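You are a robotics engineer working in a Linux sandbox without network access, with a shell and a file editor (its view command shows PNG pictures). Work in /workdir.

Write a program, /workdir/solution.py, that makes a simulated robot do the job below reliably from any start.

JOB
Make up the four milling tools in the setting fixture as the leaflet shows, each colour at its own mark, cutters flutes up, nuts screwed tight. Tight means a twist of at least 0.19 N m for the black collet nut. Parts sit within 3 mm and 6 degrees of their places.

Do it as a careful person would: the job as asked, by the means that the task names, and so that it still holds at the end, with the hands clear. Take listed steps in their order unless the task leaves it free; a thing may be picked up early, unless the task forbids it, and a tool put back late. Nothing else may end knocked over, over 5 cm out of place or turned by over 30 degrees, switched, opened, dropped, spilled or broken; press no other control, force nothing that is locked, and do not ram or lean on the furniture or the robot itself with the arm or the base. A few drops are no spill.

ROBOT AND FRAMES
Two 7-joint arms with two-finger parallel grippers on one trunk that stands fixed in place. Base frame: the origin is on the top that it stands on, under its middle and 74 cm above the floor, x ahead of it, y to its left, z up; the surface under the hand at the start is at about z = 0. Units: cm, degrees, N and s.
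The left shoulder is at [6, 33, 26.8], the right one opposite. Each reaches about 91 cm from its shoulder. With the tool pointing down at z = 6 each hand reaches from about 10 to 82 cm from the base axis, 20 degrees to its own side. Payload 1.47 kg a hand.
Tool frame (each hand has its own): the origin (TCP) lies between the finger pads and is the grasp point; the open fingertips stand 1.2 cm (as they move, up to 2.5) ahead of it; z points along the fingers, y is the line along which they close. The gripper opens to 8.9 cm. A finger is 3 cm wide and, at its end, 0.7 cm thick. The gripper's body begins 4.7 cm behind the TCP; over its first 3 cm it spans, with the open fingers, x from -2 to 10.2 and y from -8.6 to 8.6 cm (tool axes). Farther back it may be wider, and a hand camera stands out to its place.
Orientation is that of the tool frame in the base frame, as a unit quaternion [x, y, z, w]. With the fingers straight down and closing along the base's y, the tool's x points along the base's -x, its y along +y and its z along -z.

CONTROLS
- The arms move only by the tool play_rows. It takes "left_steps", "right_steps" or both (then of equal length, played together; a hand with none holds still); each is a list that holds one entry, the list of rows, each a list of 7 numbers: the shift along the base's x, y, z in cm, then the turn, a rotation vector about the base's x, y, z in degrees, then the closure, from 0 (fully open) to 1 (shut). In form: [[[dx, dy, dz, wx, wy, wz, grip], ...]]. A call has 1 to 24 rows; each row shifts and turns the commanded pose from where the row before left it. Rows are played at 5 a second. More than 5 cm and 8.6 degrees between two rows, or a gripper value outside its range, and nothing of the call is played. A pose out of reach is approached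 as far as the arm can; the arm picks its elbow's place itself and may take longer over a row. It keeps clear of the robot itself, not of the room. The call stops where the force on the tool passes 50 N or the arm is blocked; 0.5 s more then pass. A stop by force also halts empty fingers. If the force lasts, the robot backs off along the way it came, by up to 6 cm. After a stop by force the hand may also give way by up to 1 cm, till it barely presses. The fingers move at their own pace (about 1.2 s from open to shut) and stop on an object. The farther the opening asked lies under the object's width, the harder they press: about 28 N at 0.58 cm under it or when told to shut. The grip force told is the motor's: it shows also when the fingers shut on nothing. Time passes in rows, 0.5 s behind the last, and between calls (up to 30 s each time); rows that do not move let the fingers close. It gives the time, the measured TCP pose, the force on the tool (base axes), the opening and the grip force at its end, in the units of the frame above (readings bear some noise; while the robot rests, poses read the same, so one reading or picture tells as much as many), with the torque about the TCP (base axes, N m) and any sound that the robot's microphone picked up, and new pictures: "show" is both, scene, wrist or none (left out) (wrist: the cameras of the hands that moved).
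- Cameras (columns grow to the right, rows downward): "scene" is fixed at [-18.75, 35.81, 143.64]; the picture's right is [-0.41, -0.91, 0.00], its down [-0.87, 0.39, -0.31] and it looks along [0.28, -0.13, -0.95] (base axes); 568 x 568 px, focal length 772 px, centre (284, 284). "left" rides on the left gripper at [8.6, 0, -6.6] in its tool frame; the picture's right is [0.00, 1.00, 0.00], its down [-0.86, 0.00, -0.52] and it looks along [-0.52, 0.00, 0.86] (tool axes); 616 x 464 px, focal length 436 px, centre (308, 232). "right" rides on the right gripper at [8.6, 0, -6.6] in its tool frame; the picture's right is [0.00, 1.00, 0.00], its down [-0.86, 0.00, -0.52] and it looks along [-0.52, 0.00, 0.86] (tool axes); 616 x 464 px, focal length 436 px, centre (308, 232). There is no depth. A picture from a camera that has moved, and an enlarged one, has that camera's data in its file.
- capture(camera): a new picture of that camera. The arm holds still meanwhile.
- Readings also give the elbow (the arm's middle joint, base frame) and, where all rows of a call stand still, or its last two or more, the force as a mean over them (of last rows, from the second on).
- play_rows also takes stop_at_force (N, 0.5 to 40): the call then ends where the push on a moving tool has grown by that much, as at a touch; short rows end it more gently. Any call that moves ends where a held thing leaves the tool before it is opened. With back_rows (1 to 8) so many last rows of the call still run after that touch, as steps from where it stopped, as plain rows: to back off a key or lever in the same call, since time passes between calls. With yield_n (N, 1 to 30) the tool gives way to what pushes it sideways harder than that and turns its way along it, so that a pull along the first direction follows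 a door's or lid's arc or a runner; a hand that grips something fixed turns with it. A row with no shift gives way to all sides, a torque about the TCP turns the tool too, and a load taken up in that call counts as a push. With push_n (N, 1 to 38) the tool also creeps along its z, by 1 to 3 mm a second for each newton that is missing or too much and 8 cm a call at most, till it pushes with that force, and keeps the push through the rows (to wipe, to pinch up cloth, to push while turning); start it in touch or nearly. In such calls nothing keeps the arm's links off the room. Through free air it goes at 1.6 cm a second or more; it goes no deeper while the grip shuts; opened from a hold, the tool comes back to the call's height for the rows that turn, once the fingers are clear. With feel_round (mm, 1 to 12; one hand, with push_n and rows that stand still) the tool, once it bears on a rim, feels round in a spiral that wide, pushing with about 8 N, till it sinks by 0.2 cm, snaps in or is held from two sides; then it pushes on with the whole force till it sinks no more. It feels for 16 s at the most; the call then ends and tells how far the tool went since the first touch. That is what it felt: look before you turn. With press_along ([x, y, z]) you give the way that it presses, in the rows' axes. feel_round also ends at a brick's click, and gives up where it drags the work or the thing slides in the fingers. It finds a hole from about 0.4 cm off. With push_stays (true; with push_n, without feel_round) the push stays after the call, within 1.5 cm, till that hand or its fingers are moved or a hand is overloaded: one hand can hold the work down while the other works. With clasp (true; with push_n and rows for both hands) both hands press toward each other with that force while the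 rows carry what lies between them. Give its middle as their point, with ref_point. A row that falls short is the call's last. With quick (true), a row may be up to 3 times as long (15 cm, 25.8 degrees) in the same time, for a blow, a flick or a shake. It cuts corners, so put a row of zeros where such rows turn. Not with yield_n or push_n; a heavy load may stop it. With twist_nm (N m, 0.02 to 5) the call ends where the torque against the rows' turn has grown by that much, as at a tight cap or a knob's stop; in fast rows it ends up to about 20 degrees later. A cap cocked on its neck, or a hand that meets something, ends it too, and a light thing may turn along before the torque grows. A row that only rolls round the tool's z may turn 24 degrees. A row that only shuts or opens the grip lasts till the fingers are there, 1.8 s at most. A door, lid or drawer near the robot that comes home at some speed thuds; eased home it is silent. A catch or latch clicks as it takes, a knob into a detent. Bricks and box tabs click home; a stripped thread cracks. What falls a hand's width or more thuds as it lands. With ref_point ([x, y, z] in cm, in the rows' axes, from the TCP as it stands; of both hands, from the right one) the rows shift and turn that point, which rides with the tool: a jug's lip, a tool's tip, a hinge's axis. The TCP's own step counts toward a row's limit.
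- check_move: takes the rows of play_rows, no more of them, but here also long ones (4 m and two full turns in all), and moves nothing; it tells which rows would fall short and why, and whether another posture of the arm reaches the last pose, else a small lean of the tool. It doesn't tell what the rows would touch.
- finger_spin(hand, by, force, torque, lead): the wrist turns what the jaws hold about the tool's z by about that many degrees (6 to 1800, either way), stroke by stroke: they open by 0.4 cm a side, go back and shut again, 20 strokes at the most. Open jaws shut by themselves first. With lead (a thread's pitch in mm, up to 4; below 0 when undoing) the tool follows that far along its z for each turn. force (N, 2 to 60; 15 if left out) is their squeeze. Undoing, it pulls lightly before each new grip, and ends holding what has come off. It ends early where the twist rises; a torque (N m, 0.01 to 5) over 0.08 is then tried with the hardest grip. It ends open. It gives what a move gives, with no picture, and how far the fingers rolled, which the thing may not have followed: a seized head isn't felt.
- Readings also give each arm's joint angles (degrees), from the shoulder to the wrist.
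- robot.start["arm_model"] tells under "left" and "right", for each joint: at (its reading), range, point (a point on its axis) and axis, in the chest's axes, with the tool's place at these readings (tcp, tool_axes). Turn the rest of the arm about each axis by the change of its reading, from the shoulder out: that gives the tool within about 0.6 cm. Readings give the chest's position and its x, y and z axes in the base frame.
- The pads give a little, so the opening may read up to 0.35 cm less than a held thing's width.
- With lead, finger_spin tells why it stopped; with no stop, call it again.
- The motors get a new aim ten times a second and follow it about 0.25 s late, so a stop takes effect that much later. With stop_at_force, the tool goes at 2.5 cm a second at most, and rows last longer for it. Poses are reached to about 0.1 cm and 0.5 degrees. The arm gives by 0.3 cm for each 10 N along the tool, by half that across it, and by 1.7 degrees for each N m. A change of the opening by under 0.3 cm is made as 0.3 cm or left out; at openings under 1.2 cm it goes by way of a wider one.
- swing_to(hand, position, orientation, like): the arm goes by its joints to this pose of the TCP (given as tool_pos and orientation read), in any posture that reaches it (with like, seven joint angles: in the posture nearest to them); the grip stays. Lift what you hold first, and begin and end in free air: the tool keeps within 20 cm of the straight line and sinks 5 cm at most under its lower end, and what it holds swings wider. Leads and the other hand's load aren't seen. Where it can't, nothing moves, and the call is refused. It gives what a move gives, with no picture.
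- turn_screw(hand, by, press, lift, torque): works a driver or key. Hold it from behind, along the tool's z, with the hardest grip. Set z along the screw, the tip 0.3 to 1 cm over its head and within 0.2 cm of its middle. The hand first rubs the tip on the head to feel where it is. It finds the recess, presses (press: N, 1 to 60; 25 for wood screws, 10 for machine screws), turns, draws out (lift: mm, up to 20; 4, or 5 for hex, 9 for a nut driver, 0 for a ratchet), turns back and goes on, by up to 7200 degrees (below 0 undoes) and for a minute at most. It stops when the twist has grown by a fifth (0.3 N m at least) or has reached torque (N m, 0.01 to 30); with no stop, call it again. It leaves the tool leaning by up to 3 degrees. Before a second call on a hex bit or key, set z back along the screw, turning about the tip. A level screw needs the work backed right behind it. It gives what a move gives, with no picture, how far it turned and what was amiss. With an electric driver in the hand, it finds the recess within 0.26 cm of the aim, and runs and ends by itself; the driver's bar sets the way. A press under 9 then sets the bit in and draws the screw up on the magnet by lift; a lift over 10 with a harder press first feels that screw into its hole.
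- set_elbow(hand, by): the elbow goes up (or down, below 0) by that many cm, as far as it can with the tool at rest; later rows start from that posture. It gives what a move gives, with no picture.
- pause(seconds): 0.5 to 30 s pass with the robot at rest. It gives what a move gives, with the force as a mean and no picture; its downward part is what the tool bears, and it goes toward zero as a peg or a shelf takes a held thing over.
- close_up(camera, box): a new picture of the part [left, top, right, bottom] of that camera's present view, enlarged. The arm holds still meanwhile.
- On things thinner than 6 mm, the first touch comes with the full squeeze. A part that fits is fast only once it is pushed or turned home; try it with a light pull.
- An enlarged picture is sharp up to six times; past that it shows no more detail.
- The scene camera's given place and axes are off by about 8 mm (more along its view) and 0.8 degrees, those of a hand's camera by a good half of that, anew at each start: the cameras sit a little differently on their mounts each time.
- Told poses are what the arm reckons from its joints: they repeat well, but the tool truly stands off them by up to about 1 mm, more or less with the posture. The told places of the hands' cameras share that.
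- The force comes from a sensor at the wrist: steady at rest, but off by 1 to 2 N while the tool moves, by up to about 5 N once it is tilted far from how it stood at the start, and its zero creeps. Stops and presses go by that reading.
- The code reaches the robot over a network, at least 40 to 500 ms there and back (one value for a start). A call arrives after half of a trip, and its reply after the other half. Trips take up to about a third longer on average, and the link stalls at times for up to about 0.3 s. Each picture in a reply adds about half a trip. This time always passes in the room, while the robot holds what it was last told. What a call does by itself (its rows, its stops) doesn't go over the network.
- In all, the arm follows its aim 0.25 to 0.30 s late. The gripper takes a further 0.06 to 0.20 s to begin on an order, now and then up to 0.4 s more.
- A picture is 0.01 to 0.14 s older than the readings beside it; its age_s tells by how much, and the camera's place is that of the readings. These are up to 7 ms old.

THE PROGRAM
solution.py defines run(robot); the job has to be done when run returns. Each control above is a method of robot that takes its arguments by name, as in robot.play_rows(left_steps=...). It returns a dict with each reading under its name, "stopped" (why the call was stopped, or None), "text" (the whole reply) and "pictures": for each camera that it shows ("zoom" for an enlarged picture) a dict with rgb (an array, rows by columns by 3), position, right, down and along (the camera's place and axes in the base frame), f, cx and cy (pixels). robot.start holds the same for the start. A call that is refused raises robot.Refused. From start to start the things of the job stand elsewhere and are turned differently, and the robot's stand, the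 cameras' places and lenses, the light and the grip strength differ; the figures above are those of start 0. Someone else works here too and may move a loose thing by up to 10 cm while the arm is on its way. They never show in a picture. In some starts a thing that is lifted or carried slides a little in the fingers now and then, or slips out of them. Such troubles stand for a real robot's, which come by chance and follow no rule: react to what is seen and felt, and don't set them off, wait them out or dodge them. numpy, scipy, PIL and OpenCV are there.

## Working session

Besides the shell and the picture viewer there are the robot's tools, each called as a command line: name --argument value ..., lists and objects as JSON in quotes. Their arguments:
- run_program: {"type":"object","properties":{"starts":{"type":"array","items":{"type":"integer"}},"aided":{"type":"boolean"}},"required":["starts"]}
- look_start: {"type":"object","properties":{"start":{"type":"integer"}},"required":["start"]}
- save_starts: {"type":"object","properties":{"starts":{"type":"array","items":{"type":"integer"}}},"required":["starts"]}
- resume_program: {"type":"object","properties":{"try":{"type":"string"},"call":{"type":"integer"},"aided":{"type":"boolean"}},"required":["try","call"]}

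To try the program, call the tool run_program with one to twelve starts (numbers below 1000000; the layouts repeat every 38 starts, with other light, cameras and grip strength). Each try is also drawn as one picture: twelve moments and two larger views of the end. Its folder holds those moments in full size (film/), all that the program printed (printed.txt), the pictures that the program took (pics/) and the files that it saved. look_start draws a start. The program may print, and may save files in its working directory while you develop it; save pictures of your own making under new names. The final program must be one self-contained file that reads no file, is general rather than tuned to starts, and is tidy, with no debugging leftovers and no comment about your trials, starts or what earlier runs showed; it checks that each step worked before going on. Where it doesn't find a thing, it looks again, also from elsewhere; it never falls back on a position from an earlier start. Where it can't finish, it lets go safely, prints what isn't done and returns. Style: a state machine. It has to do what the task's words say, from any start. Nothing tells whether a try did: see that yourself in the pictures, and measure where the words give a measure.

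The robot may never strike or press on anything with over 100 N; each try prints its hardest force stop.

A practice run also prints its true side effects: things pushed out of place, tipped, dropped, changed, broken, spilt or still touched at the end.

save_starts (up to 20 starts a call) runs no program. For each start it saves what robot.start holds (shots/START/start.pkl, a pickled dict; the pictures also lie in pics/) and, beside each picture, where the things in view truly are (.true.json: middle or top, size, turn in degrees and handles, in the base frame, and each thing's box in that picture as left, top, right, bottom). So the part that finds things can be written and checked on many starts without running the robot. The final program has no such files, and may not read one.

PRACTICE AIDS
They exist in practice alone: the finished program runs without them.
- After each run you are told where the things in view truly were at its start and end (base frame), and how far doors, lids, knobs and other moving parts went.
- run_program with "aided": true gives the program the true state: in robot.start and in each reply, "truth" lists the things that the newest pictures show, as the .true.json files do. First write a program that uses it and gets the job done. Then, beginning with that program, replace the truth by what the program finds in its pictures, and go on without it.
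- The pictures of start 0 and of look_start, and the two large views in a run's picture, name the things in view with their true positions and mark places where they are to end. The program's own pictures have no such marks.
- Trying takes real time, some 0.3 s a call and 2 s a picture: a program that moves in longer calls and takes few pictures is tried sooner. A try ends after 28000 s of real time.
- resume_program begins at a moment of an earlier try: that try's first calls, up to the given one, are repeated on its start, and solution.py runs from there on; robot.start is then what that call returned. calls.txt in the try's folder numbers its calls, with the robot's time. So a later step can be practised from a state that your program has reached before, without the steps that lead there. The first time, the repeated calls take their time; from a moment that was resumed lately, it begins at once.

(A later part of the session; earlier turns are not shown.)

View /workdir/tmp/m.jpg

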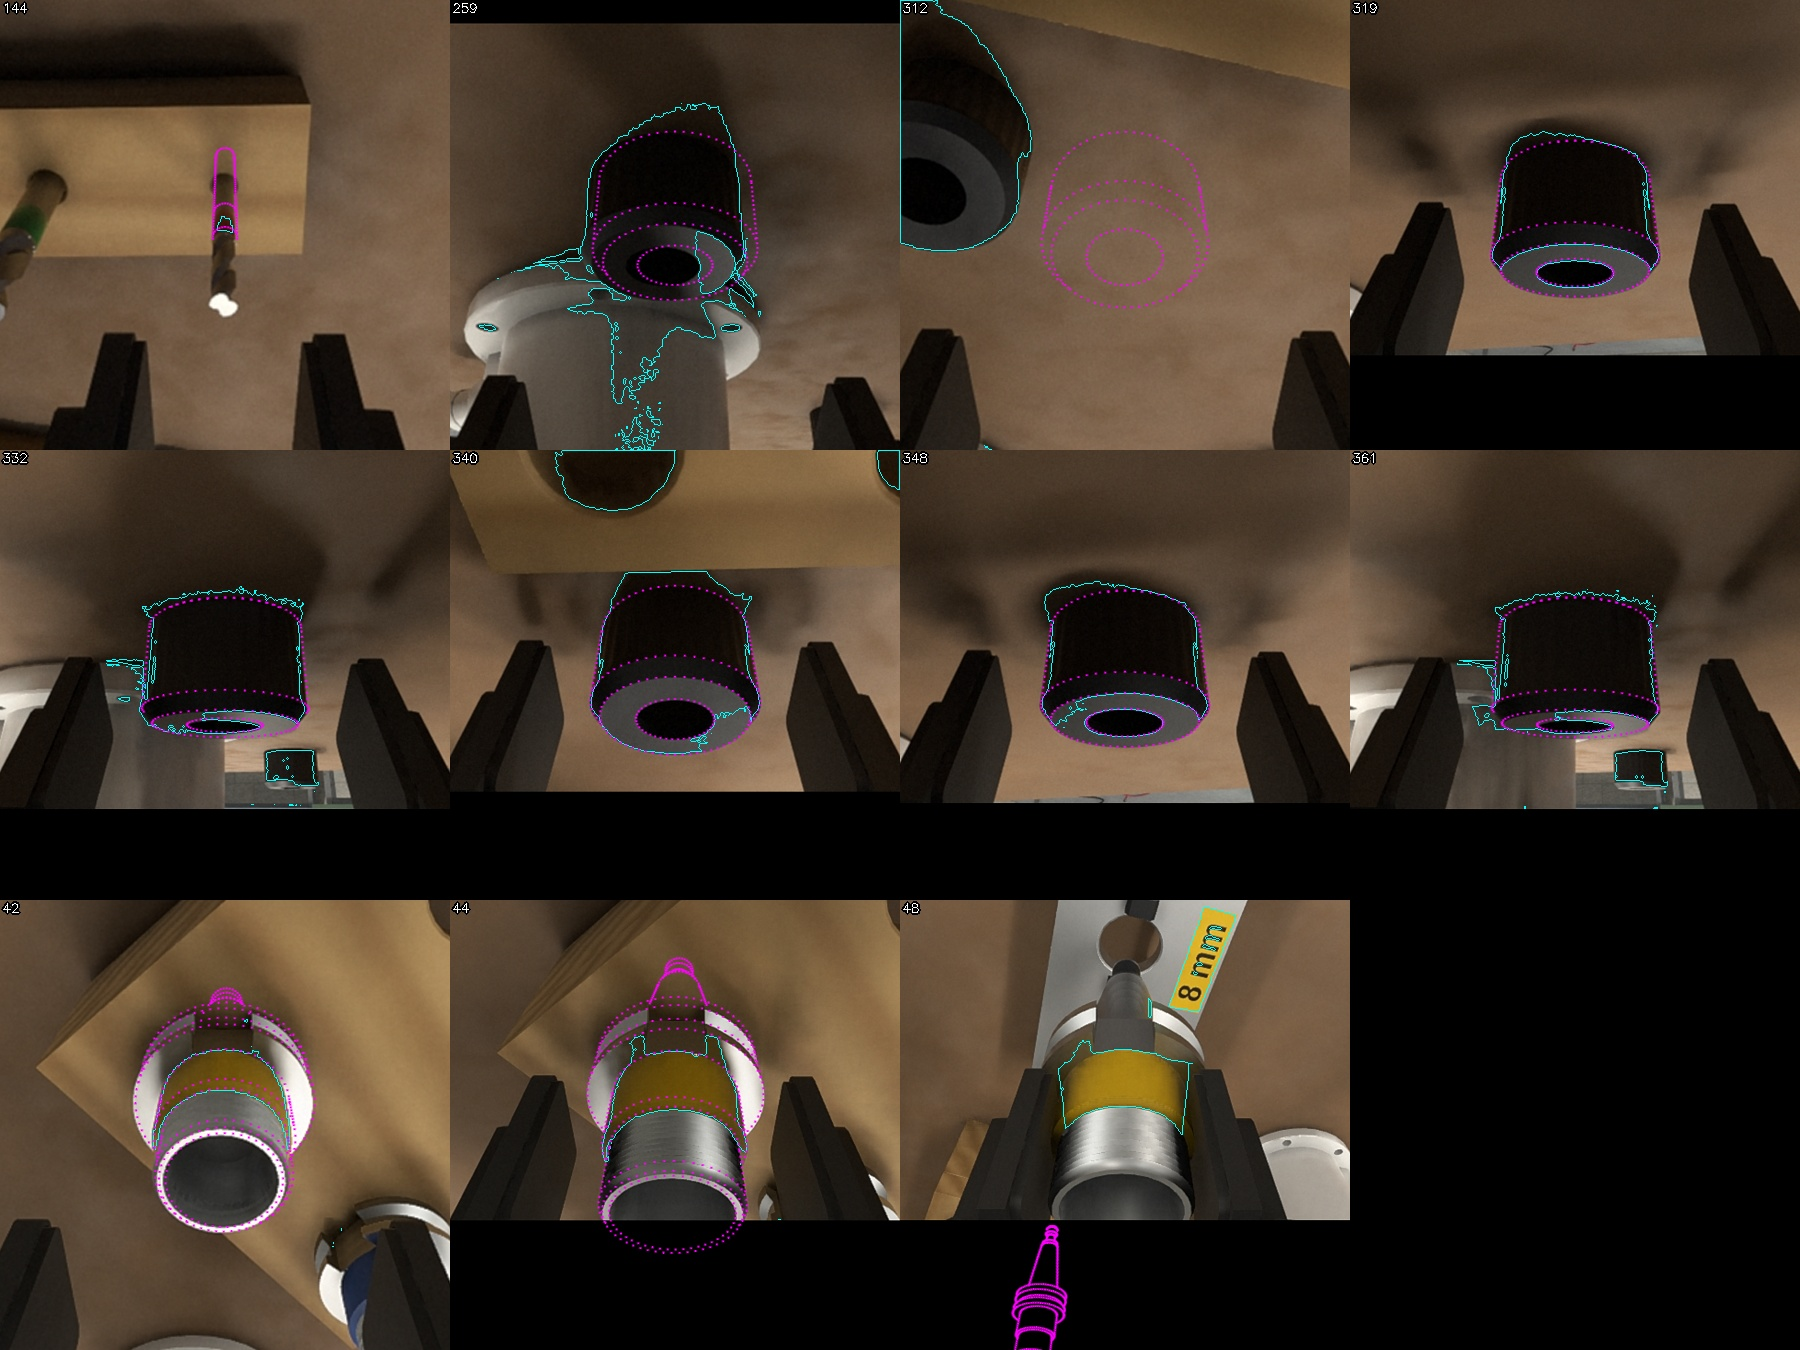

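save_starts --starts '[900001,900102,900203,900304,900405,900506,900607,900708,900809,900910,901011,901112,901213,901314,901415,901516,901617,901718,901819,901920]'

```text
shots/900001: start.pkl, pics/000_scene.true.json, pics/000_right.true.json, pics/000_left.true.json
shots/900102: start.pkl, pics/000_scene.true.json, pics/000_right.true.json, pics/000_left.true.json
shots/900203: start.pkl, pics/000_scene.true.json, pics/000_right.true.json, pics/000_left.true.json
shots/900304: start.pkl, pics/000_scene.true.json, pics/000_right.true.json, pics/000_left.true.json
shots/900405: start.pkl, pics/000_scene.true.json, pics/000_right.true.json, pics/000_left.true.json
shots/900506: start.pkl, pics/000_scene.true.json, pics/000_right.true.json, pics/000_left.true.json
shots/900607: start.pkl, pics/000_scene.true.json, pics/000_right.true.json, pics/000_left.true.json
shots/900708: start.pkl, pics/000_scene.true.json, pics/000_right.true.json, pics/000_left.true.json
shots/900809: start.pkl, pics/000_scene.true.json, pics/000_right.true.json, pics/000_left.true.json
shots/900910: start.pkl, pics/000_scene.true.json, pics/000_right.true.json, pics/000_left.true.json
shots/901011: start.pkl, pics/000_scene.true.json, pics/000_right.true.json, pics/000_left.true.json
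shots/901112: start.pkl, pics/000_scene.true.json, pics/000_right.true.json, pics/000_left.true.json
shots/901213: start.pkl, pics/000_scene.true.json, pics/000_right.true.json, pics/000_left.true.json
shots/901314: start.pkl, pics/000_scene.true.json, pics/000_right.true.json, pics/000_left.true.json
shots/901415: start.pkl, pics/000_scene.true.json, pics/000_right.true.json, pics/000_left.true.json
shots/901516: start.pkl, pics/000_scene.true.json, pics/000_right.true.json, pics/000_left.true.json
shots/901617: start.pkl, pics/000_scene.true.json, pics/000_right.true.json, pics/000_left.true.json
shots/901718: start.pkl, pics/000_scene.true.json, pics/000_right.true.json, pics/000_left.true.json
shots/901819: start.pkl, pics/000_scene.true.json, pics/000_right.true.json, pics/000_left.true.json
shots/901920: start.pkl, pics/000_scene.true.json, pics/000_right.true.json, pics/000_left.true.json
```

```bash
cd /workdir; ls; ls src tmp runs; wc -l src/*.py; cat src/10_head.py src/20_parts.py
```

```text
pics
runs
shots
solution.py
src
start0
tmp
runs:
002_start1
004_start0
005_start0
006_start0
007_start38
008_start38
009_start38
010_start0
010_start10
010_start25
010_start30
011_start0
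011_start10
012_start0
012_start10
013_start101
013_start102
013_start103
013_start104

src:
10_head.py
20_parts.py
30_vision.py
40_bench.py
50_stock.py
60_arm.py
70_plan.py
80_job.py

tmp:
ba0.py
build.sh
cal0.npy
dev.py
hs.py
labels.pkl
last.sh
lay.py
lg.sh
lib.py
lib0.py
m.jpg
m.png
m2.jpg
montage.py
p_survey.py
prof.py
rl.py
show.py
t1.py
t2.py
t3.py
u.py
v0.py
  149 src/10_head.py
  136 src/20_parts.py
  322 src/30_vision.py
  162 src/40_bench.py
   84 src/50_stock.py
  178 src/60_arm.py
  114 src/70_plan.py
  306 src/80_job.py
 1451 total
"""Makes up four milling tools in the setting fixture, in the leaflet's order:
holders, collets, cutters, nuts.

Every part is a body of revolution that is found by fitting its outline to the
pictures of the hand cameras; those are first calibrated on the fixture.
Units are cm, degrees, N and N m; poses are in the base frame unless noted.
"""
from copy import copy
from dataclasses import dataclass, replace
from enum import Enum, auto
from functools import cached_property
from itertools import combinations, product

import cv2
import numpy as np
from scipy.optimize import least_squares
from scipy.spatial.transform import Rotation

UP = np.array([0.0, 0.0, 1.0])


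class Trouble(Exception):
    """A step did not work as it should."""


class PartLost(Trouble):
    """The part is not where it was believed to be."""


# ---------------------------------------------------------------- geometry

def wrap(angle, period=360.0):
    return (angle + period / 2) % period - period / 2


def unit(v):
    return v / np.maximum(np.linalg.norm(v, axis=-1, keepdims=True), 1e-9)


def heading(v):
    return np.degrees(np.arctan2(v[1], v[0]))


def direction(angle):
    a = np.radians(angle)
    return np.stack([np.cos(a), np.sin(a), np.zeros_like(a)], axis=-1)


def angle_between(a, b):
    return np.degrees(np.arctan2(np.linalg.norm(np.cross(a, b)), a @ b))


def flat_distance(a, b):
    return np.hypot(a[0] - b[0], a[1] - b[1])


def turn(vector):
    """The matrix of a rotation vector."""
    return cv2.Rodrigues(np.radians(np.asarray(vector, float)))[0]


def turn_vector(matrix):
    return Rotation.from_matrix(matrix).as_rotvec(degrees=True)


def turn_onto(a, b):
    """The least rotation that takes direction a to direction b."""
    return turn(unit(np.cross(a, b)) * angle_between(a, b))


def tool_axes(yaw, pitch=0.0):
    """Fingers down with the camera's side toward yaw; pitch swings the fingertips to that side."""
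    return turn([0, 0, yaw]) @ np.diag([1.0, -1.0, -1.0]) @ turn([0, pitch, 0])


def yaw_and_pitch(axes):
    yaw = heading(axes[:, 1]) + 90
    fingers = tool_axes(yaw).T @ axes[:, 2]
    return wrap(yaw), np.degrees(np.arctan2(fingers[0], fingers[2]))


def box_points(xs, ys, zs, spacing=np.inf):
    """A grid of points that fills a box; by default only its corners."""
    ticks = [np.linspace(a, b, 2 + int(abs(b - a) / spacing)) for a, b in (xs, ys, zs)]
    return np.array(list(product(*ticks)))


@dataclass(frozen=True, eq=False)
class Pose:
    """The place and the axes of a tool frame."""
    position: np.ndarray
    axes: np.ndarray

    def raised(self, by):
        return Pose(self.position + by * UP, self.axes)

    def no_lower_than(self, z):
        return self.raised(max(z - self.position[2], 0))

    def moved(self, shift=0.0, rotation=np.eye(3), pivot=np.zeros(3)):
        return Pose(rotation @ (self.position - pivot) + pivot + shift, rotation @ self.axes)

    def to_base(self, part):
        return part.moved(self.position, self.axes)

    def to_tool(self, part):
        return part.moved(-self.position, self.axes.T, self.position)


# ---------------------------------------------------------------- the hand

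FULL_OPENING = 8.9
CAMERA_PLACE = np.array([8.63, 0.0, -6.63])
CAMERA_AXES = turn([0, -31.15, 0]) @ turn([0, 0, 90])
WRIST_BACK, WRIST_ASIDE = 24.7, 7.6
WRIST_NEAREST, WRIST_FARTHEST = 15.5, 63.3


def fingertip_lead(opening):
    """How far the fingertips stand ahead of the TCP."""
    return np.interp(opening, [0, 2.5, 4.2, 6.0, 7.5, FULL_OPENING], [2.5, 2.5, 2.4, 2.15, 1.75, 1.2])


def finger_boxes(opening):
    """Pad, finger and links of both fingers as (x, y, z) ranges in the tool frame."""
    half, tip = opening / 2, fingertip_lead(opening)
    return [((-1.5, 1.5), (side * half, side * (half + thick)), (top, tip - short))
            for side in (-1, 1) for thick, short, top in ((0.7, 0.0, -3.0), (1.4, 1.2, -3.0), (2.8, 3.6, -4.7))]


def hand_boxes(opening):
    """The fingers' boxes, and then those of gripper body, camera and wrist."""
    knuckle = min(8.6, opening / 2 + 5.2)
    return finger_boxes(opening) + [
        ((-2, 2), (-knuckle, knuckle), (-7.7, -4.7)), ((2, 6), (-2.3, 2.3), (-7.7, -4.7)),
        ((6, 10.2), (-2.3, 2.3), (-7.7, -4.7)), ((7, 11.8), (-2.3, 2.3), (-12, -7.7)),
        ((-3.8, 3.8), (-5.2, 5.2), (-14, -7.7)), ((-4, 4), (-4, 4), (-21, -14)), ((-5, 5), (-5, 5), (-29, -21))]


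def clearances(pose, boxes, obstacles):
    """How far each box of the hand stays from the bench and from the obstacles, each a post up to its point."""
    boxes = np.array(boxes, float)
    centres, halves = pose.position + boxes.mean(axis=2) @ pose.axes.T, np.ptp(boxes, axis=2) / 2
    gaps = centres[:, 2] - halves @ abs(pose.axes[2])
    low, high = centres.min(axis=0) - 10, centres.max(axis=0) + [10, 10, np.inf]
    near = obstacles[((obstacles > low) & (obstacles < high)).all(axis=1)]
    offsets = np.minimum(near - centres[:, None], [np.inf, np.inf, 0.0])
    outside = np.maximum(abs(offsets @ pose.axes) - halves[:, None], 0)
    return np.minimum(gaps, np.sqrt((outside ** 2).sum(axis=2).min(axis=1, initial=100.0)))


# ---------------------------------------------------------------- the parts

COLOURS = ("red", "yellow", "green", "blue")
KINDS = ("holder", "collet", "cutter", "nut")
SHANK = {"red": 0.6, "yellow": 0.8, "green": 1.0, "blue": 1.2}
FLANGE_TOP, FLANGE_RADIUS, SLOT_WIDTH = 8.6, 2.5, 1.55


@dataclass(frozen=True)
class Shape:
    """A body of revolution. Heights count from its foot."""
    profile: tuple      # (height, radius) from the foot to the top
    painted: tuple      # the heights between which it bears its colour
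    bore: float         # radius of the opening in its top
    width: float        # where it is gripped
    grip: float         # height of the TCP when it is gripped from above
    stored: float       # z of the foot in its stand or block
    rack: float         # z of the top of that stand or block
    seated: float       # z of the foot in the finished tool
    entry: float        # z of the top of what it goes into or over

    @property
    def length(self):
        return self.profile[-1][0]

    @property
    def radius(self):
        return max(r for _, r in self.profile)

    def radius_at(self, height):
        heights, radii = np.array(self.profile).T
        return np.interp(height, heights + np.arange(len(heights)) * 1e-5, radii, left=0, right=0)


def shape_of(kind, colour):
    if kind == "holder":
        profile = ((0, 0.4), (0.25, 0.62), (0.75, 0.62), (1.0, 0.45), (1.8, 0.45), (1.8, 0.8), (2.15, 0.8),
                   (2.15, 0.9), (7.0, 1.58), (7.0, 2.5), (7.45, 2.5), (7.8, 2.15), (8.15, 2.5), (8.6, 2.5),
                   (8.6, 1.8), (10.3, 1.8), (10.4, 1.6), (11.85, 1.6), (12.0, 1.5))
        return Shape(profile, (8.6, 10.4), 1.35, 3.6, 11.4, 0.8, 7.8, 0.8, 9.0)
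    if kind == "collet":
        profile = ((0, 0.8), (0.13, 0.99), (2.3, 1.24), (3.25, 1.24), (3.4, 1.1))
        return Shape(profile, (2.3, 3.4), SHANK[colour] / 2 + 0.14, 2.5, 4.6, 0.58, 1.8, 10.65, 12.8)
    if kind == "cutter":
        radius = SHANK[colour] / 2
        profile = ((0, radius - 0.12), (0.11, radius), (4.0, radius + 0.01), (5.3, radius + 0.015), (8.0, radius))
        return Shape(profile, (4.0, 5.3), 0.0, SHANK[colour], 8.0, 0.8, 2.8, 10.6, 14.0)
    profile = ((0, 2.0), (0.06, 2.1), (2.25, 2.1), (2.6, 1.82))
    return Shape(profile, (0, 2.6), 0.95, 4.2, 3.2, 0.0, 0.0, 11.7, 18.6)


@dataclass(frozen=True, eq=False)
class Part:
    """A part at a pose. slot points along the drive slots of a holder."""
    kind: str
    colour: str
    foot: np.ndarray
    axis: np.ndarray
    slot: np.ndarray = None

    def __str__(self):
        return f"{self.colour} {self.kind}"

    @cached_property
    def shape(self):
        return shape_of(self.kind, self.colour)

    @property
    def middle(self):
        """The middle of the painted stretch."""
        return self.at(np.mean(self.shape.painted))

    @property
    def tilt(self):
        return angle_between(self.axis, UP)

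    def at(self, height):
        return self.foot + np.multiply.outer(height, self.axis)

    def moved(self, shift=0.0, rotation=np.eye(3), pivot=np.zeros(3)):
        slot = None if self.slot is None else rotation @ self.slot
        return replace(self, foot=rotation @ (self.foot - pivot) + pivot + shift, axis=rotation @ self.axis, slot=slot)

    def across(self, toward):
        """Two axes square to its own, the first on the side of the given point."""
        second = unit(np.cross(self.axis, toward - self.foot + 1e-6))
        return np.cross(second, self.axis), second

    def rings(self, profile, count):
        first, second = self.across(self.foot + [0.6, 0.7, 0.3])
        spokes = direction(np.arange(count) * 360 / count)[:, :2] @ np.array([first, second])
        return np.array([self.at(height) + radius * spokes for height, radius in profile])

    def surface(self):
        return self.rings(self.shape.profile, 6).reshape(-1, 3)

    def hides(self, points, eye):
        """For each point, whether this part stands between it and the eye."""
        steps = np.geomspace(0.06, 12, 48)
        way = points[:, None] + unit(eye - points)[:, None] * steps[:, None] - self.foot
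        height = way @ self.axis
        radius = np.sqrt(np.maximum((way ** 2).sum(-1) - height ** 2, 0))
        inner = np.minimum(self.shape.radius_at(height - 0.01), self.shape.radius_at(height + 0.01))
        return (radius < inner - 0.012).any(axis=1)

    def outline(self, eye):
        """Points and tangents of the rims and flanks that the eye sees."""
        shape = self.shape
        first, second = self.across(eye)
        away, above = (eye - self.foot) @ first, (eye - self.foot) @ self.axis
        points, tangents = [], []
        for height, radius in shape.profile + ((shape.length, shape.bore),):
            if radius > 0:
                spokes = direction(np.linspace(0, 360, 20 + int(radius * 20), endpoint=False))[:, :2]
                points.append(self.at(height) + radius * spokes @ np.array([first, second]))
                tangents.append(spokes @ np.array([second, -first]))
        for (h0, r0), (h1, r1) in zip(shape.profile, shape.profile[1:]):
            slope = (r1 - r0) / max(h1 - h0, 1e-6)
            cosine = (r0 + slope * (above - h0)) / max(away, 1e-6)
            if h1 - h0 > 0.6 and abs(cosine) < 0.95:
                heights = np.arange(h0 + 0.15, h1 - 0.1, 0.15)
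                for side in (-1, 1):
                    spoke = cosine * first + side * np.sqrt(1 - cosine ** 2) * second
                    points.append(self.at(heights) + np.outer(r0 + slope * (heights - h0), spoke))
                    tangents.append(np.tile(self.axis + slope * spoke, (len(heights), 1)))
        points, tangents = np.vstack(points), np.vstack(tangents)
        seen = ~self.hides(points, eye)
        if self.kind == "cutter":
            seen &= (points - self.foot) @ self.axis < shape.painted[1] + 0.01      # the flutes are not round
        return points[seen], tangents[seen]


def upright(kind, colour, place, z):
    return Part(kind, colour, np.array([place[0], place[1], z], float), UP)
```

```bash
cd /workdir; cat src/30_vision.py
```

```text
# ---------------------------------------------------------------- pictures

# The middle and the spread of each paint's hue, and its least saturation.
PAINTS = {"red": (-2, 18, 0.38), "yellow": (48, 14, 0.45), "green": (113, 53, 0.17), "blue": (245, 45, 0.18)}


class Camera:
    """What is learnt about a hand camera: its offset on the mount and its colour cast."""

    def __init__(self):
        self.mount = np.zeros(6)
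        self.gains = np.ones(3, np.float32)


class View:
    """A picture of a hand camera together with the pose of that hand."""

    def __init__(self, picture, camera, tcp, opening):
        self.rgb, self.camera, self.opening = picture["rgb"], camera, opening
        self.focal, self.centre = picture["f"], np.array([picture["cx"], picture["cy"]])
        told = np.column_stack([picture[key] for key in ("right", "down", "along")])
        self.pose = Pose(tcp, Rotation.from_matrix(told).as_matrix() @ CAMERA_AXES.T)
        self.size = np.array(self.rgb.shape[1::-1])
        self.refresh()

    def refresh(self):
        """Takes over the camera's present calibration."""
        self.remount(self.camera.mount)
        self._masks = {}

    def remount(self, mount):
        self.eye = self.pose.position + self.pose.axes @ (CAMERA_PLACE + mount[:3])
        self.axes = self.pose.axes @ turn(mount[3:]) @ CAMERA_AXES

    def project(self, points):
        local = (points - self.eye) @ self.axes
        return self.centre + self.focal * local[..., :2] / np.maximum(local[..., 2:], 0.5)

    def ray(self, pixel):
        return self.axes @ np.append((pixel - self.centre) / self.focal, 1.0)

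    def on_level(self, pixel, z):
        ray = self.ray(pixel)
        return self.eye + ray * (z - self.eye[2]) / min(ray[2], -0.05)

    def scale_at(self, point):
        """Pixels to the cm."""
        return self.focal / max((point - self.eye) @ self.axes[:, 2], 0.5)

    def blank(self):
        return np.zeros(self.rgb.shape[:2], np.uint8)

    def fill(self, canvas, points, value):
        """Draws the convex hull of points in space."""
        points = points[(points - self.eye) @ self.axes[:, 2] > 2.0]
        if len(points):
            pixels = np.round((self.project(points) - 0.5) * 16).astype(np.int32)
            cv2.fillConvexPoly(canvas, cv2.convexHull(pixels), value, shift=4)

    def smooth(self):
        return cv2.GaussianBlur(self.rgb.astype(np.float32) * self.camera.gains, (0, 0), 0.8)

    def mask(self, name):
        """Where the picture shows a paint, 'black', 'pale' or 'brown', or is 'free' of the fingers."""
        if not self._masks:
            hue, saturation, value = cv2.split(cv2.cvtColor(self.smooth() / 255, cv2.COLOR_RGB2HSV))
            fingers = self.blank()
            for box in finger_boxes(self.opening):
                self.fill(fingers, self.pose.position + box_points(*box) @ self.pose.axes.T, 1)
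            free = cv2.dilate(fingers, np.ones((7, 7))) == 0
            masks = {colour: (abs(wrap(hue - middle)) < spread) & (saturation > least) & (value * saturation > 0.04)
                     for colour, (middle, spread, least) in PAINTS.items()}
            masks["yellow"] &= (hue > 37.5) | (saturation > 0.74)
            brown = (abs(hue - 28) < 14) & (saturation > 0.3) & ~masks["yellow"]
            light = np.median(value[brown & free] if (brown & free).mean() > 0.05 else value[free])
            masks["black"] = (value < 0.4 * light) | ((value < 0.8 * light) & (saturation < 0.24))
            masks["pale"] = (value > light) & (saturation < 0.27)
            masks.update(brown=brown, free=free)
            self._masks = {key: (mask & free).astype(np.uint8) for key, mask in masks.items()}
        return self._masks[name]

    def without(self, bodies):
        """This view, blind to where it shows the given clouds of points."""
        blinded, rest = copy(self), self.mask("free").copy()
        for points in bodies:
            self.fill(rest, points, 0)
        blinded._masks = {name: mask & rest for name, mask in self._masks.items()}
        return blinded

    def read(self, name, points):
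        """The named mask at points in space; 0 outside the picture."""
        return pick(self.mask(name), self.project(points))

    def blobs(self, name, least=6, bridge=3):
        """Centre and area of each patch of the named mask."""
        mask = cv2.morphologyEx(self.mask(name), cv2.MORPH_CLOSE, np.ones((bridge, bridge)))
        _, _, stats, centres = cv2.connectedComponentsWithStats(mask)
        return [(centre + 0.5, area) for centre, area in zip(centres[1:], stats[1:, 4]) if area >= least]


def pick(image, pixels):
    column, row = np.floor(pixels[..., 0]).astype(int), np.floor(pixels[..., 1]).astype(int)
    inside = (column >= 0) & (column < image.shape[1]) & (row >= 0) & (row < image.shape[0])
    return image[row * inside, column * inside] * inside.astype(float)


def sample(image, pixels):
    maps = np.clip(pixels - 0.5, -9, 9999).astype(np.float32)
    return cv2.remap(image, maps[..., 0], maps[..., 1], cv2.INTER_CUBIC, borderMode=cv2.BORDER_REPLICATE)


class Edges:
    """The edges that a view shows near the points of a model.

    drawn is the model's paint as the view should show it and seen is the paint that it does show.
    Where the model's paint ends, only an edge at which the seen paint ends likewise is taken.
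    """

    def __init__(self, view, points, tangents, drawn, seen, reach):
        pixels = view.project(points)
        normals = unit(view.project(points + 0.01 * tangents) - pixels)[:, ::-1] * [1, -1]
        offsets = np.arange(-reach - 3, reach + 3.01, 0.5)
        lines = pixels[:, None] + offsets[:, None] * normals[:, None]
        colour, paint = sample(view.smooth(), lines), pick(seen, lines)
        slope = np.linalg.norm(colour[:, 7:-5] - colour[:, 5:-7], axis=2)
        side = pick(drawn, pixels + 1.6 * normals) - pick(drawn, pixels - 1.6 * normals)
        rise = (paint[:, 12:] + paint[:, 9:-3] - paint[:, 3:-9] - paint[:, :-12]) / 2
        agrees = np.where(side[:, None] == 0, 1.0, rise * side[:, None]) >= 0.5
        peak = (slope[:, 1:-1] >= slope[:, :-2]) & (slope[:, 1:-1] > slope[:, 2:]) & (slope[:, 1:-1] > 4)
        merit = slope[:, 1:-1] * peak * agrees[:, 1:-1] * np.exp(-(offsets[7:-7] / reach) ** 2)
        best, each = merit.argmax(axis=1) + 1, np.arange(len(points))
        before, top, after = (slope[each, best + step] for step in (-1, 0, 1))
        found = offsets[6:-6][best] + 0.25 * (before - after) / np.minimum(before - 2 * top + after, -1e-6)
        in_sight = pick(view.mask("free"), pixels) > 0
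        used = in_sight & (merit.max(axis=1) > 0) & ((side != 0) | (reach <= 3))
        self.view, self.expected, self.expected_paint = view, in_sight.sum(), (in_sight & (side != 0)).sum()
        self.points, self.normals, self.of_paint = points[used], normals[used], side[used] != 0
        self.pixels = (pixels + found[:, None] * normals)[used]

    def misses(self, points):
        """How many pixels the given places of the model's points lie off their edges."""
        return ((self.view.project(points) - self.pixels) * self.normals).sum(axis=1)


def solve(misses, start, spread, tolerance):
    """Robust least squares in pixels; each unknown is drawn toward 0 by its spread."""
    def residuals(x):
        miss = misses(x)
        return np.concatenate([np.sign(miss) * tolerance * np.sqrt(np.log1p((miss / tolerance) ** 2)), x / spread])
    return least_squares(residuals, start, x_scale=spread, max_nfev=12).x


def climb(score, start, steps, halvings):
    """Pattern search for the highest score."""
    best, steps = np.array(start, float), np.diag(np.array(steps, float))
    top = score(best)
    for _ in range(halvings):
        for _ in range(12):
            trials = [best + sign * step for step in steps for sign in (-1, 1)]
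            scores = [score(trial) for trial in trials]
            if max(scores) <= top:
                break
            best, top = trials[int(np.argmax(scores))], max(scores)
        steps = steps / 2
    return best, top


# ---------------------------------------------------------------- finding parts

def draw_paint(view, part, others=()):
    """The part's paint as the view should show it. The others may stand in front of it."""
    canvas, pieces = view.blank(), []
    for body in (part, *others):
        shape = body.shape
        rings = body.rings(shape.profile + ((shape.length, shape.bore),), 28)
        eye_height = (view.eye - body.foot) @ body.axis
        for i, ((h0, _), (h1, _)) in enumerate(zip(shape.profile, shape.profile[1:])):
            if h1 > h0:
                painted = body is part and shape.painted[0] <= h0 and h1 <= shape.painted[1]
                pieces.append((np.linalg.norm(body.at(np.clip(eye_height, h0, h1)) - view.eye), rings[i:i + 2], painted))
        if eye_height > shape.length and body.kind == "collet":
            pieces.append((np.linalg.norm(body.at(shape.length) - view.eye) - 0.01, rings[-1], False))
    for _, points, painted in sorted(pieces, key=lambda piece: -piece[0]):
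        view.fill(canvas, points, int(painted))
    return canvas


def overlap(view, part, reach, others=()):
    """The best agreement (0 to 1) of drawn and seen paint within reach cm, and the part shifted there.

    The agreement is None where the view does not show enough of that place.
    """
    scale = view.scale_at(part.middle)
    slack = int(min(reach * scale, 220)) + 1
    pixel = view.project(part.middle)
    if scale > 120 or (pixel < -slack).any() or (pixel > view.size + slack).any():
        return None, part
    drawn = draw_paint(view, part, others)
    area = int(drawn.sum())
    if area < 12:
        return None, part
    rim = int(0.35 * scale) + 2
    left, top, width, height = cv2.boundingRect(drawn)

    def cut(image, margin):
        padded = cv2.copyMakeBorder(image, *[margin] * 4, cv2.BORDER_CONSTANT)
        return padded[top:top + height + 2 * margin, left:left + width + 2 * margin].astype(np.float32)

    template = cut(drawn, rim)
    surround = cv2.dilate(template, cv2.getStructuringElement(cv2.MORPH_ELLIPSE, (2 * rim + 1,) * 2))
    seen, free = cut(view.mask(part.colour), rim + slack), cut(view.mask("free"), rim + slack)
    both, shown, near = (cv2.matchTemplate(image, kernel, cv2.TM_CCORR)
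                         for image, kernel in ((seen, template), (free, template), (seen, surround)))
    enough = shown > 0.7 * area
    if not enough.any():
        return None, part
    agreement = enough * both / np.maximum((shown + area) / 2 + near - both, 1)
    row, column = np.unravel_index(agreement.argmax(), agreement.shape)
    place = view.on_level(pixel + [column - slack, row - slack], part.middle[2])
    return float(agreement[row, column]), part.moved(place - part.middle)


def part_edges(view, part, reach, others, floor):
    points, tangents = part.outline(view.eye)
    seen = points[:, 2] > floor - 0.1
    for other in others:
        seen &= ~other.hides(points, view.eye)
    seen[0] = True
    return Edges(view, points[seen], tangents[seen], draw_paint(view, part), view.mask(part.colour), reach)


def fit_part(views, part, spread, basis=np.eye(3), others=(), floor=-1.0, reaches=(6, 3, 2, 1.5)):
    """Lays the part's outline on the edges in the views.

    spread tells how far it may shift along and turn about the axes of basis.
    The others may hide some of it, and what lies under z = floor is not seen.
    Gives the fitted part and the share of its painted outline that lies on edges.
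    """
    def motion(x):
        return basis @ x[:3], turn(basis @ x[3:]), part.middle

    def carry(points, x):
        shift, rotation, pivot = motion(x)
        return (points - pivot) @ rotation.T + pivot + shift

    x = np.zeros(6)
    for reach in reaches:
        shift, rotation, pivot = motion(x)
        edges = [part_edges(view, part.moved(*motion(x)), reach, others, floor) for view in views]
        homes = [(e.points - pivot - shift) @ rotation + pivot for e in edges]
        x = solve(lambda x: np.concatenate([e.misses(carry(home, x)) for e, home in zip(edges, homes)]),
                  x, np.array(spread, float), reach / 3)
    hits = sum((abs(e.misses(carry(home, x)))[e.of_paint] < 1.5).sum() for e, home in zip(edges, homes))
    return part.moved(*motion(x)), hits / max(sum(e.expected_paint for e in edges), 10)


def evidence(views, part, reach=0.5):
    """How strongly the views together speak for the part, and its mean place in those that show it."""
    results = [(agreement, moved) for agreement, moved in (overlap(view, part, reach) for view in views)
               if agreement is not None]
    good = [moved.foot for agreement, moved in results if agreement > 0.3]
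    if good:
        part = part.moved(np.median(good, axis=0) - part.foot)
    return sum(max(agreement - 0.25, -0.08) for agreement, _ in results), part


def seeds(view, kind, colour):
    """Pixels at which the view might show such a part."""
    if kind != "nut":
        return [centre for centre, area in view.blobs(colour) if area < 25000]
    depth = cv2.distanceTransform(cv2.morphologyEx(view.mask("black"), cv2.MORPH_CLOSE, np.ones((9, 9))), cv2.DIST_L2, 5)
    peaks = ((depth == cv2.dilate(depth, np.ones((25, 25)))) & (depth > 5)).astype(np.uint8)
    centres = cv2.connectedComponentsWithStats(peaks)[3][1:] + 0.5
    return [centre for centre in centres
            if 0.6 < pick(depth, centre) / view.scale_at(view.on_level(centre, 1.5)) < 3.2]


def find_stored(views, kind, colour, allowed):
    """Upright parts of that kind and colour at their storage height, as (evidence, part), the surest first."""
    shape, guesses, found = shape_of(kind, colour), [], []
    for view in views:
        for pixel in seeds(view, kind, colour):
            place = view.on_level(pixel, shape.stored + np.mean(shape.painted))
            if allowed(place):
                agreement, guess = overlap(view, upright(kind, colour, place, shape.stored), shape.radius)
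                if agreement is not None and agreement > (0.6 if kind == "nut" else 0.3):
                    guesses.append((agreement, guess))
    for _, guess in distinct(guesses, 0.5)[:14]:
        found.append(evidence(views, guess))
    return distinct(found, 3.0)


def distinct(scored, apart):
    """Of (score, part) pairs that stand close together, only the best."""
    kept = []
    for score, part in sorted(scored, key=lambda pair: -pair[0]):
        if all(flat_distance(part.middle, other.middle) > apart for _, other in kept):
            kept.append((score, part))
    return kept


def find_slot(views, holder):
    """The holder with the direction of its drive slots, from the notches' edges in its flange."""
    angles = np.arange(0.0, 360.0, 1.0)
    along, aside = direction(angles)[:, None], direction(angles + 90)[:, None]
    total, count = np.zeros(360), np.zeros(360)
    for view in views:
        image, step = view.smooth(), 1.3 / view.scale_at(holder.middle)
        weight = view.scale_at(holder.middle)
        for side in (-1, 1):
            wall = holder.at(FLANGE_TOP) + along * np.linspace(1.85, 2.3, 5)[:, None] + side * aside * SLOT_WIDTH / 2
            seen = ~holder.hides(wall.reshape(-1, 3) + 0.02 * UP, view.eye).reshape(360, -1) * view.read("free", wall)
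            notch, flange = (sample(image, view.project(wall + way * side * step * aside)) for way in (-1, 1))
            bluer = (flange[..., 2] - notch[..., 2]) / (flange[..., 2] + notch[..., 2] + 20)
            total += weight * (np.clip(bluer, -0.25, 0.25) * seen).sum(axis=1)
            count += weight * seen.sum(axis=1)
    total, count = total[:180] + total[180:], count[:180] + count[180:]
    score = total / np.maximum(count, 0.5 * count.max() + 1e-6)
    score = sum(np.roll(score, shift) * (3 - abs(shift)) / 9 for shift in range(-2, 3))
    return replace(holder, slot=direction(float(score.argmax()))), float(score.max())
```

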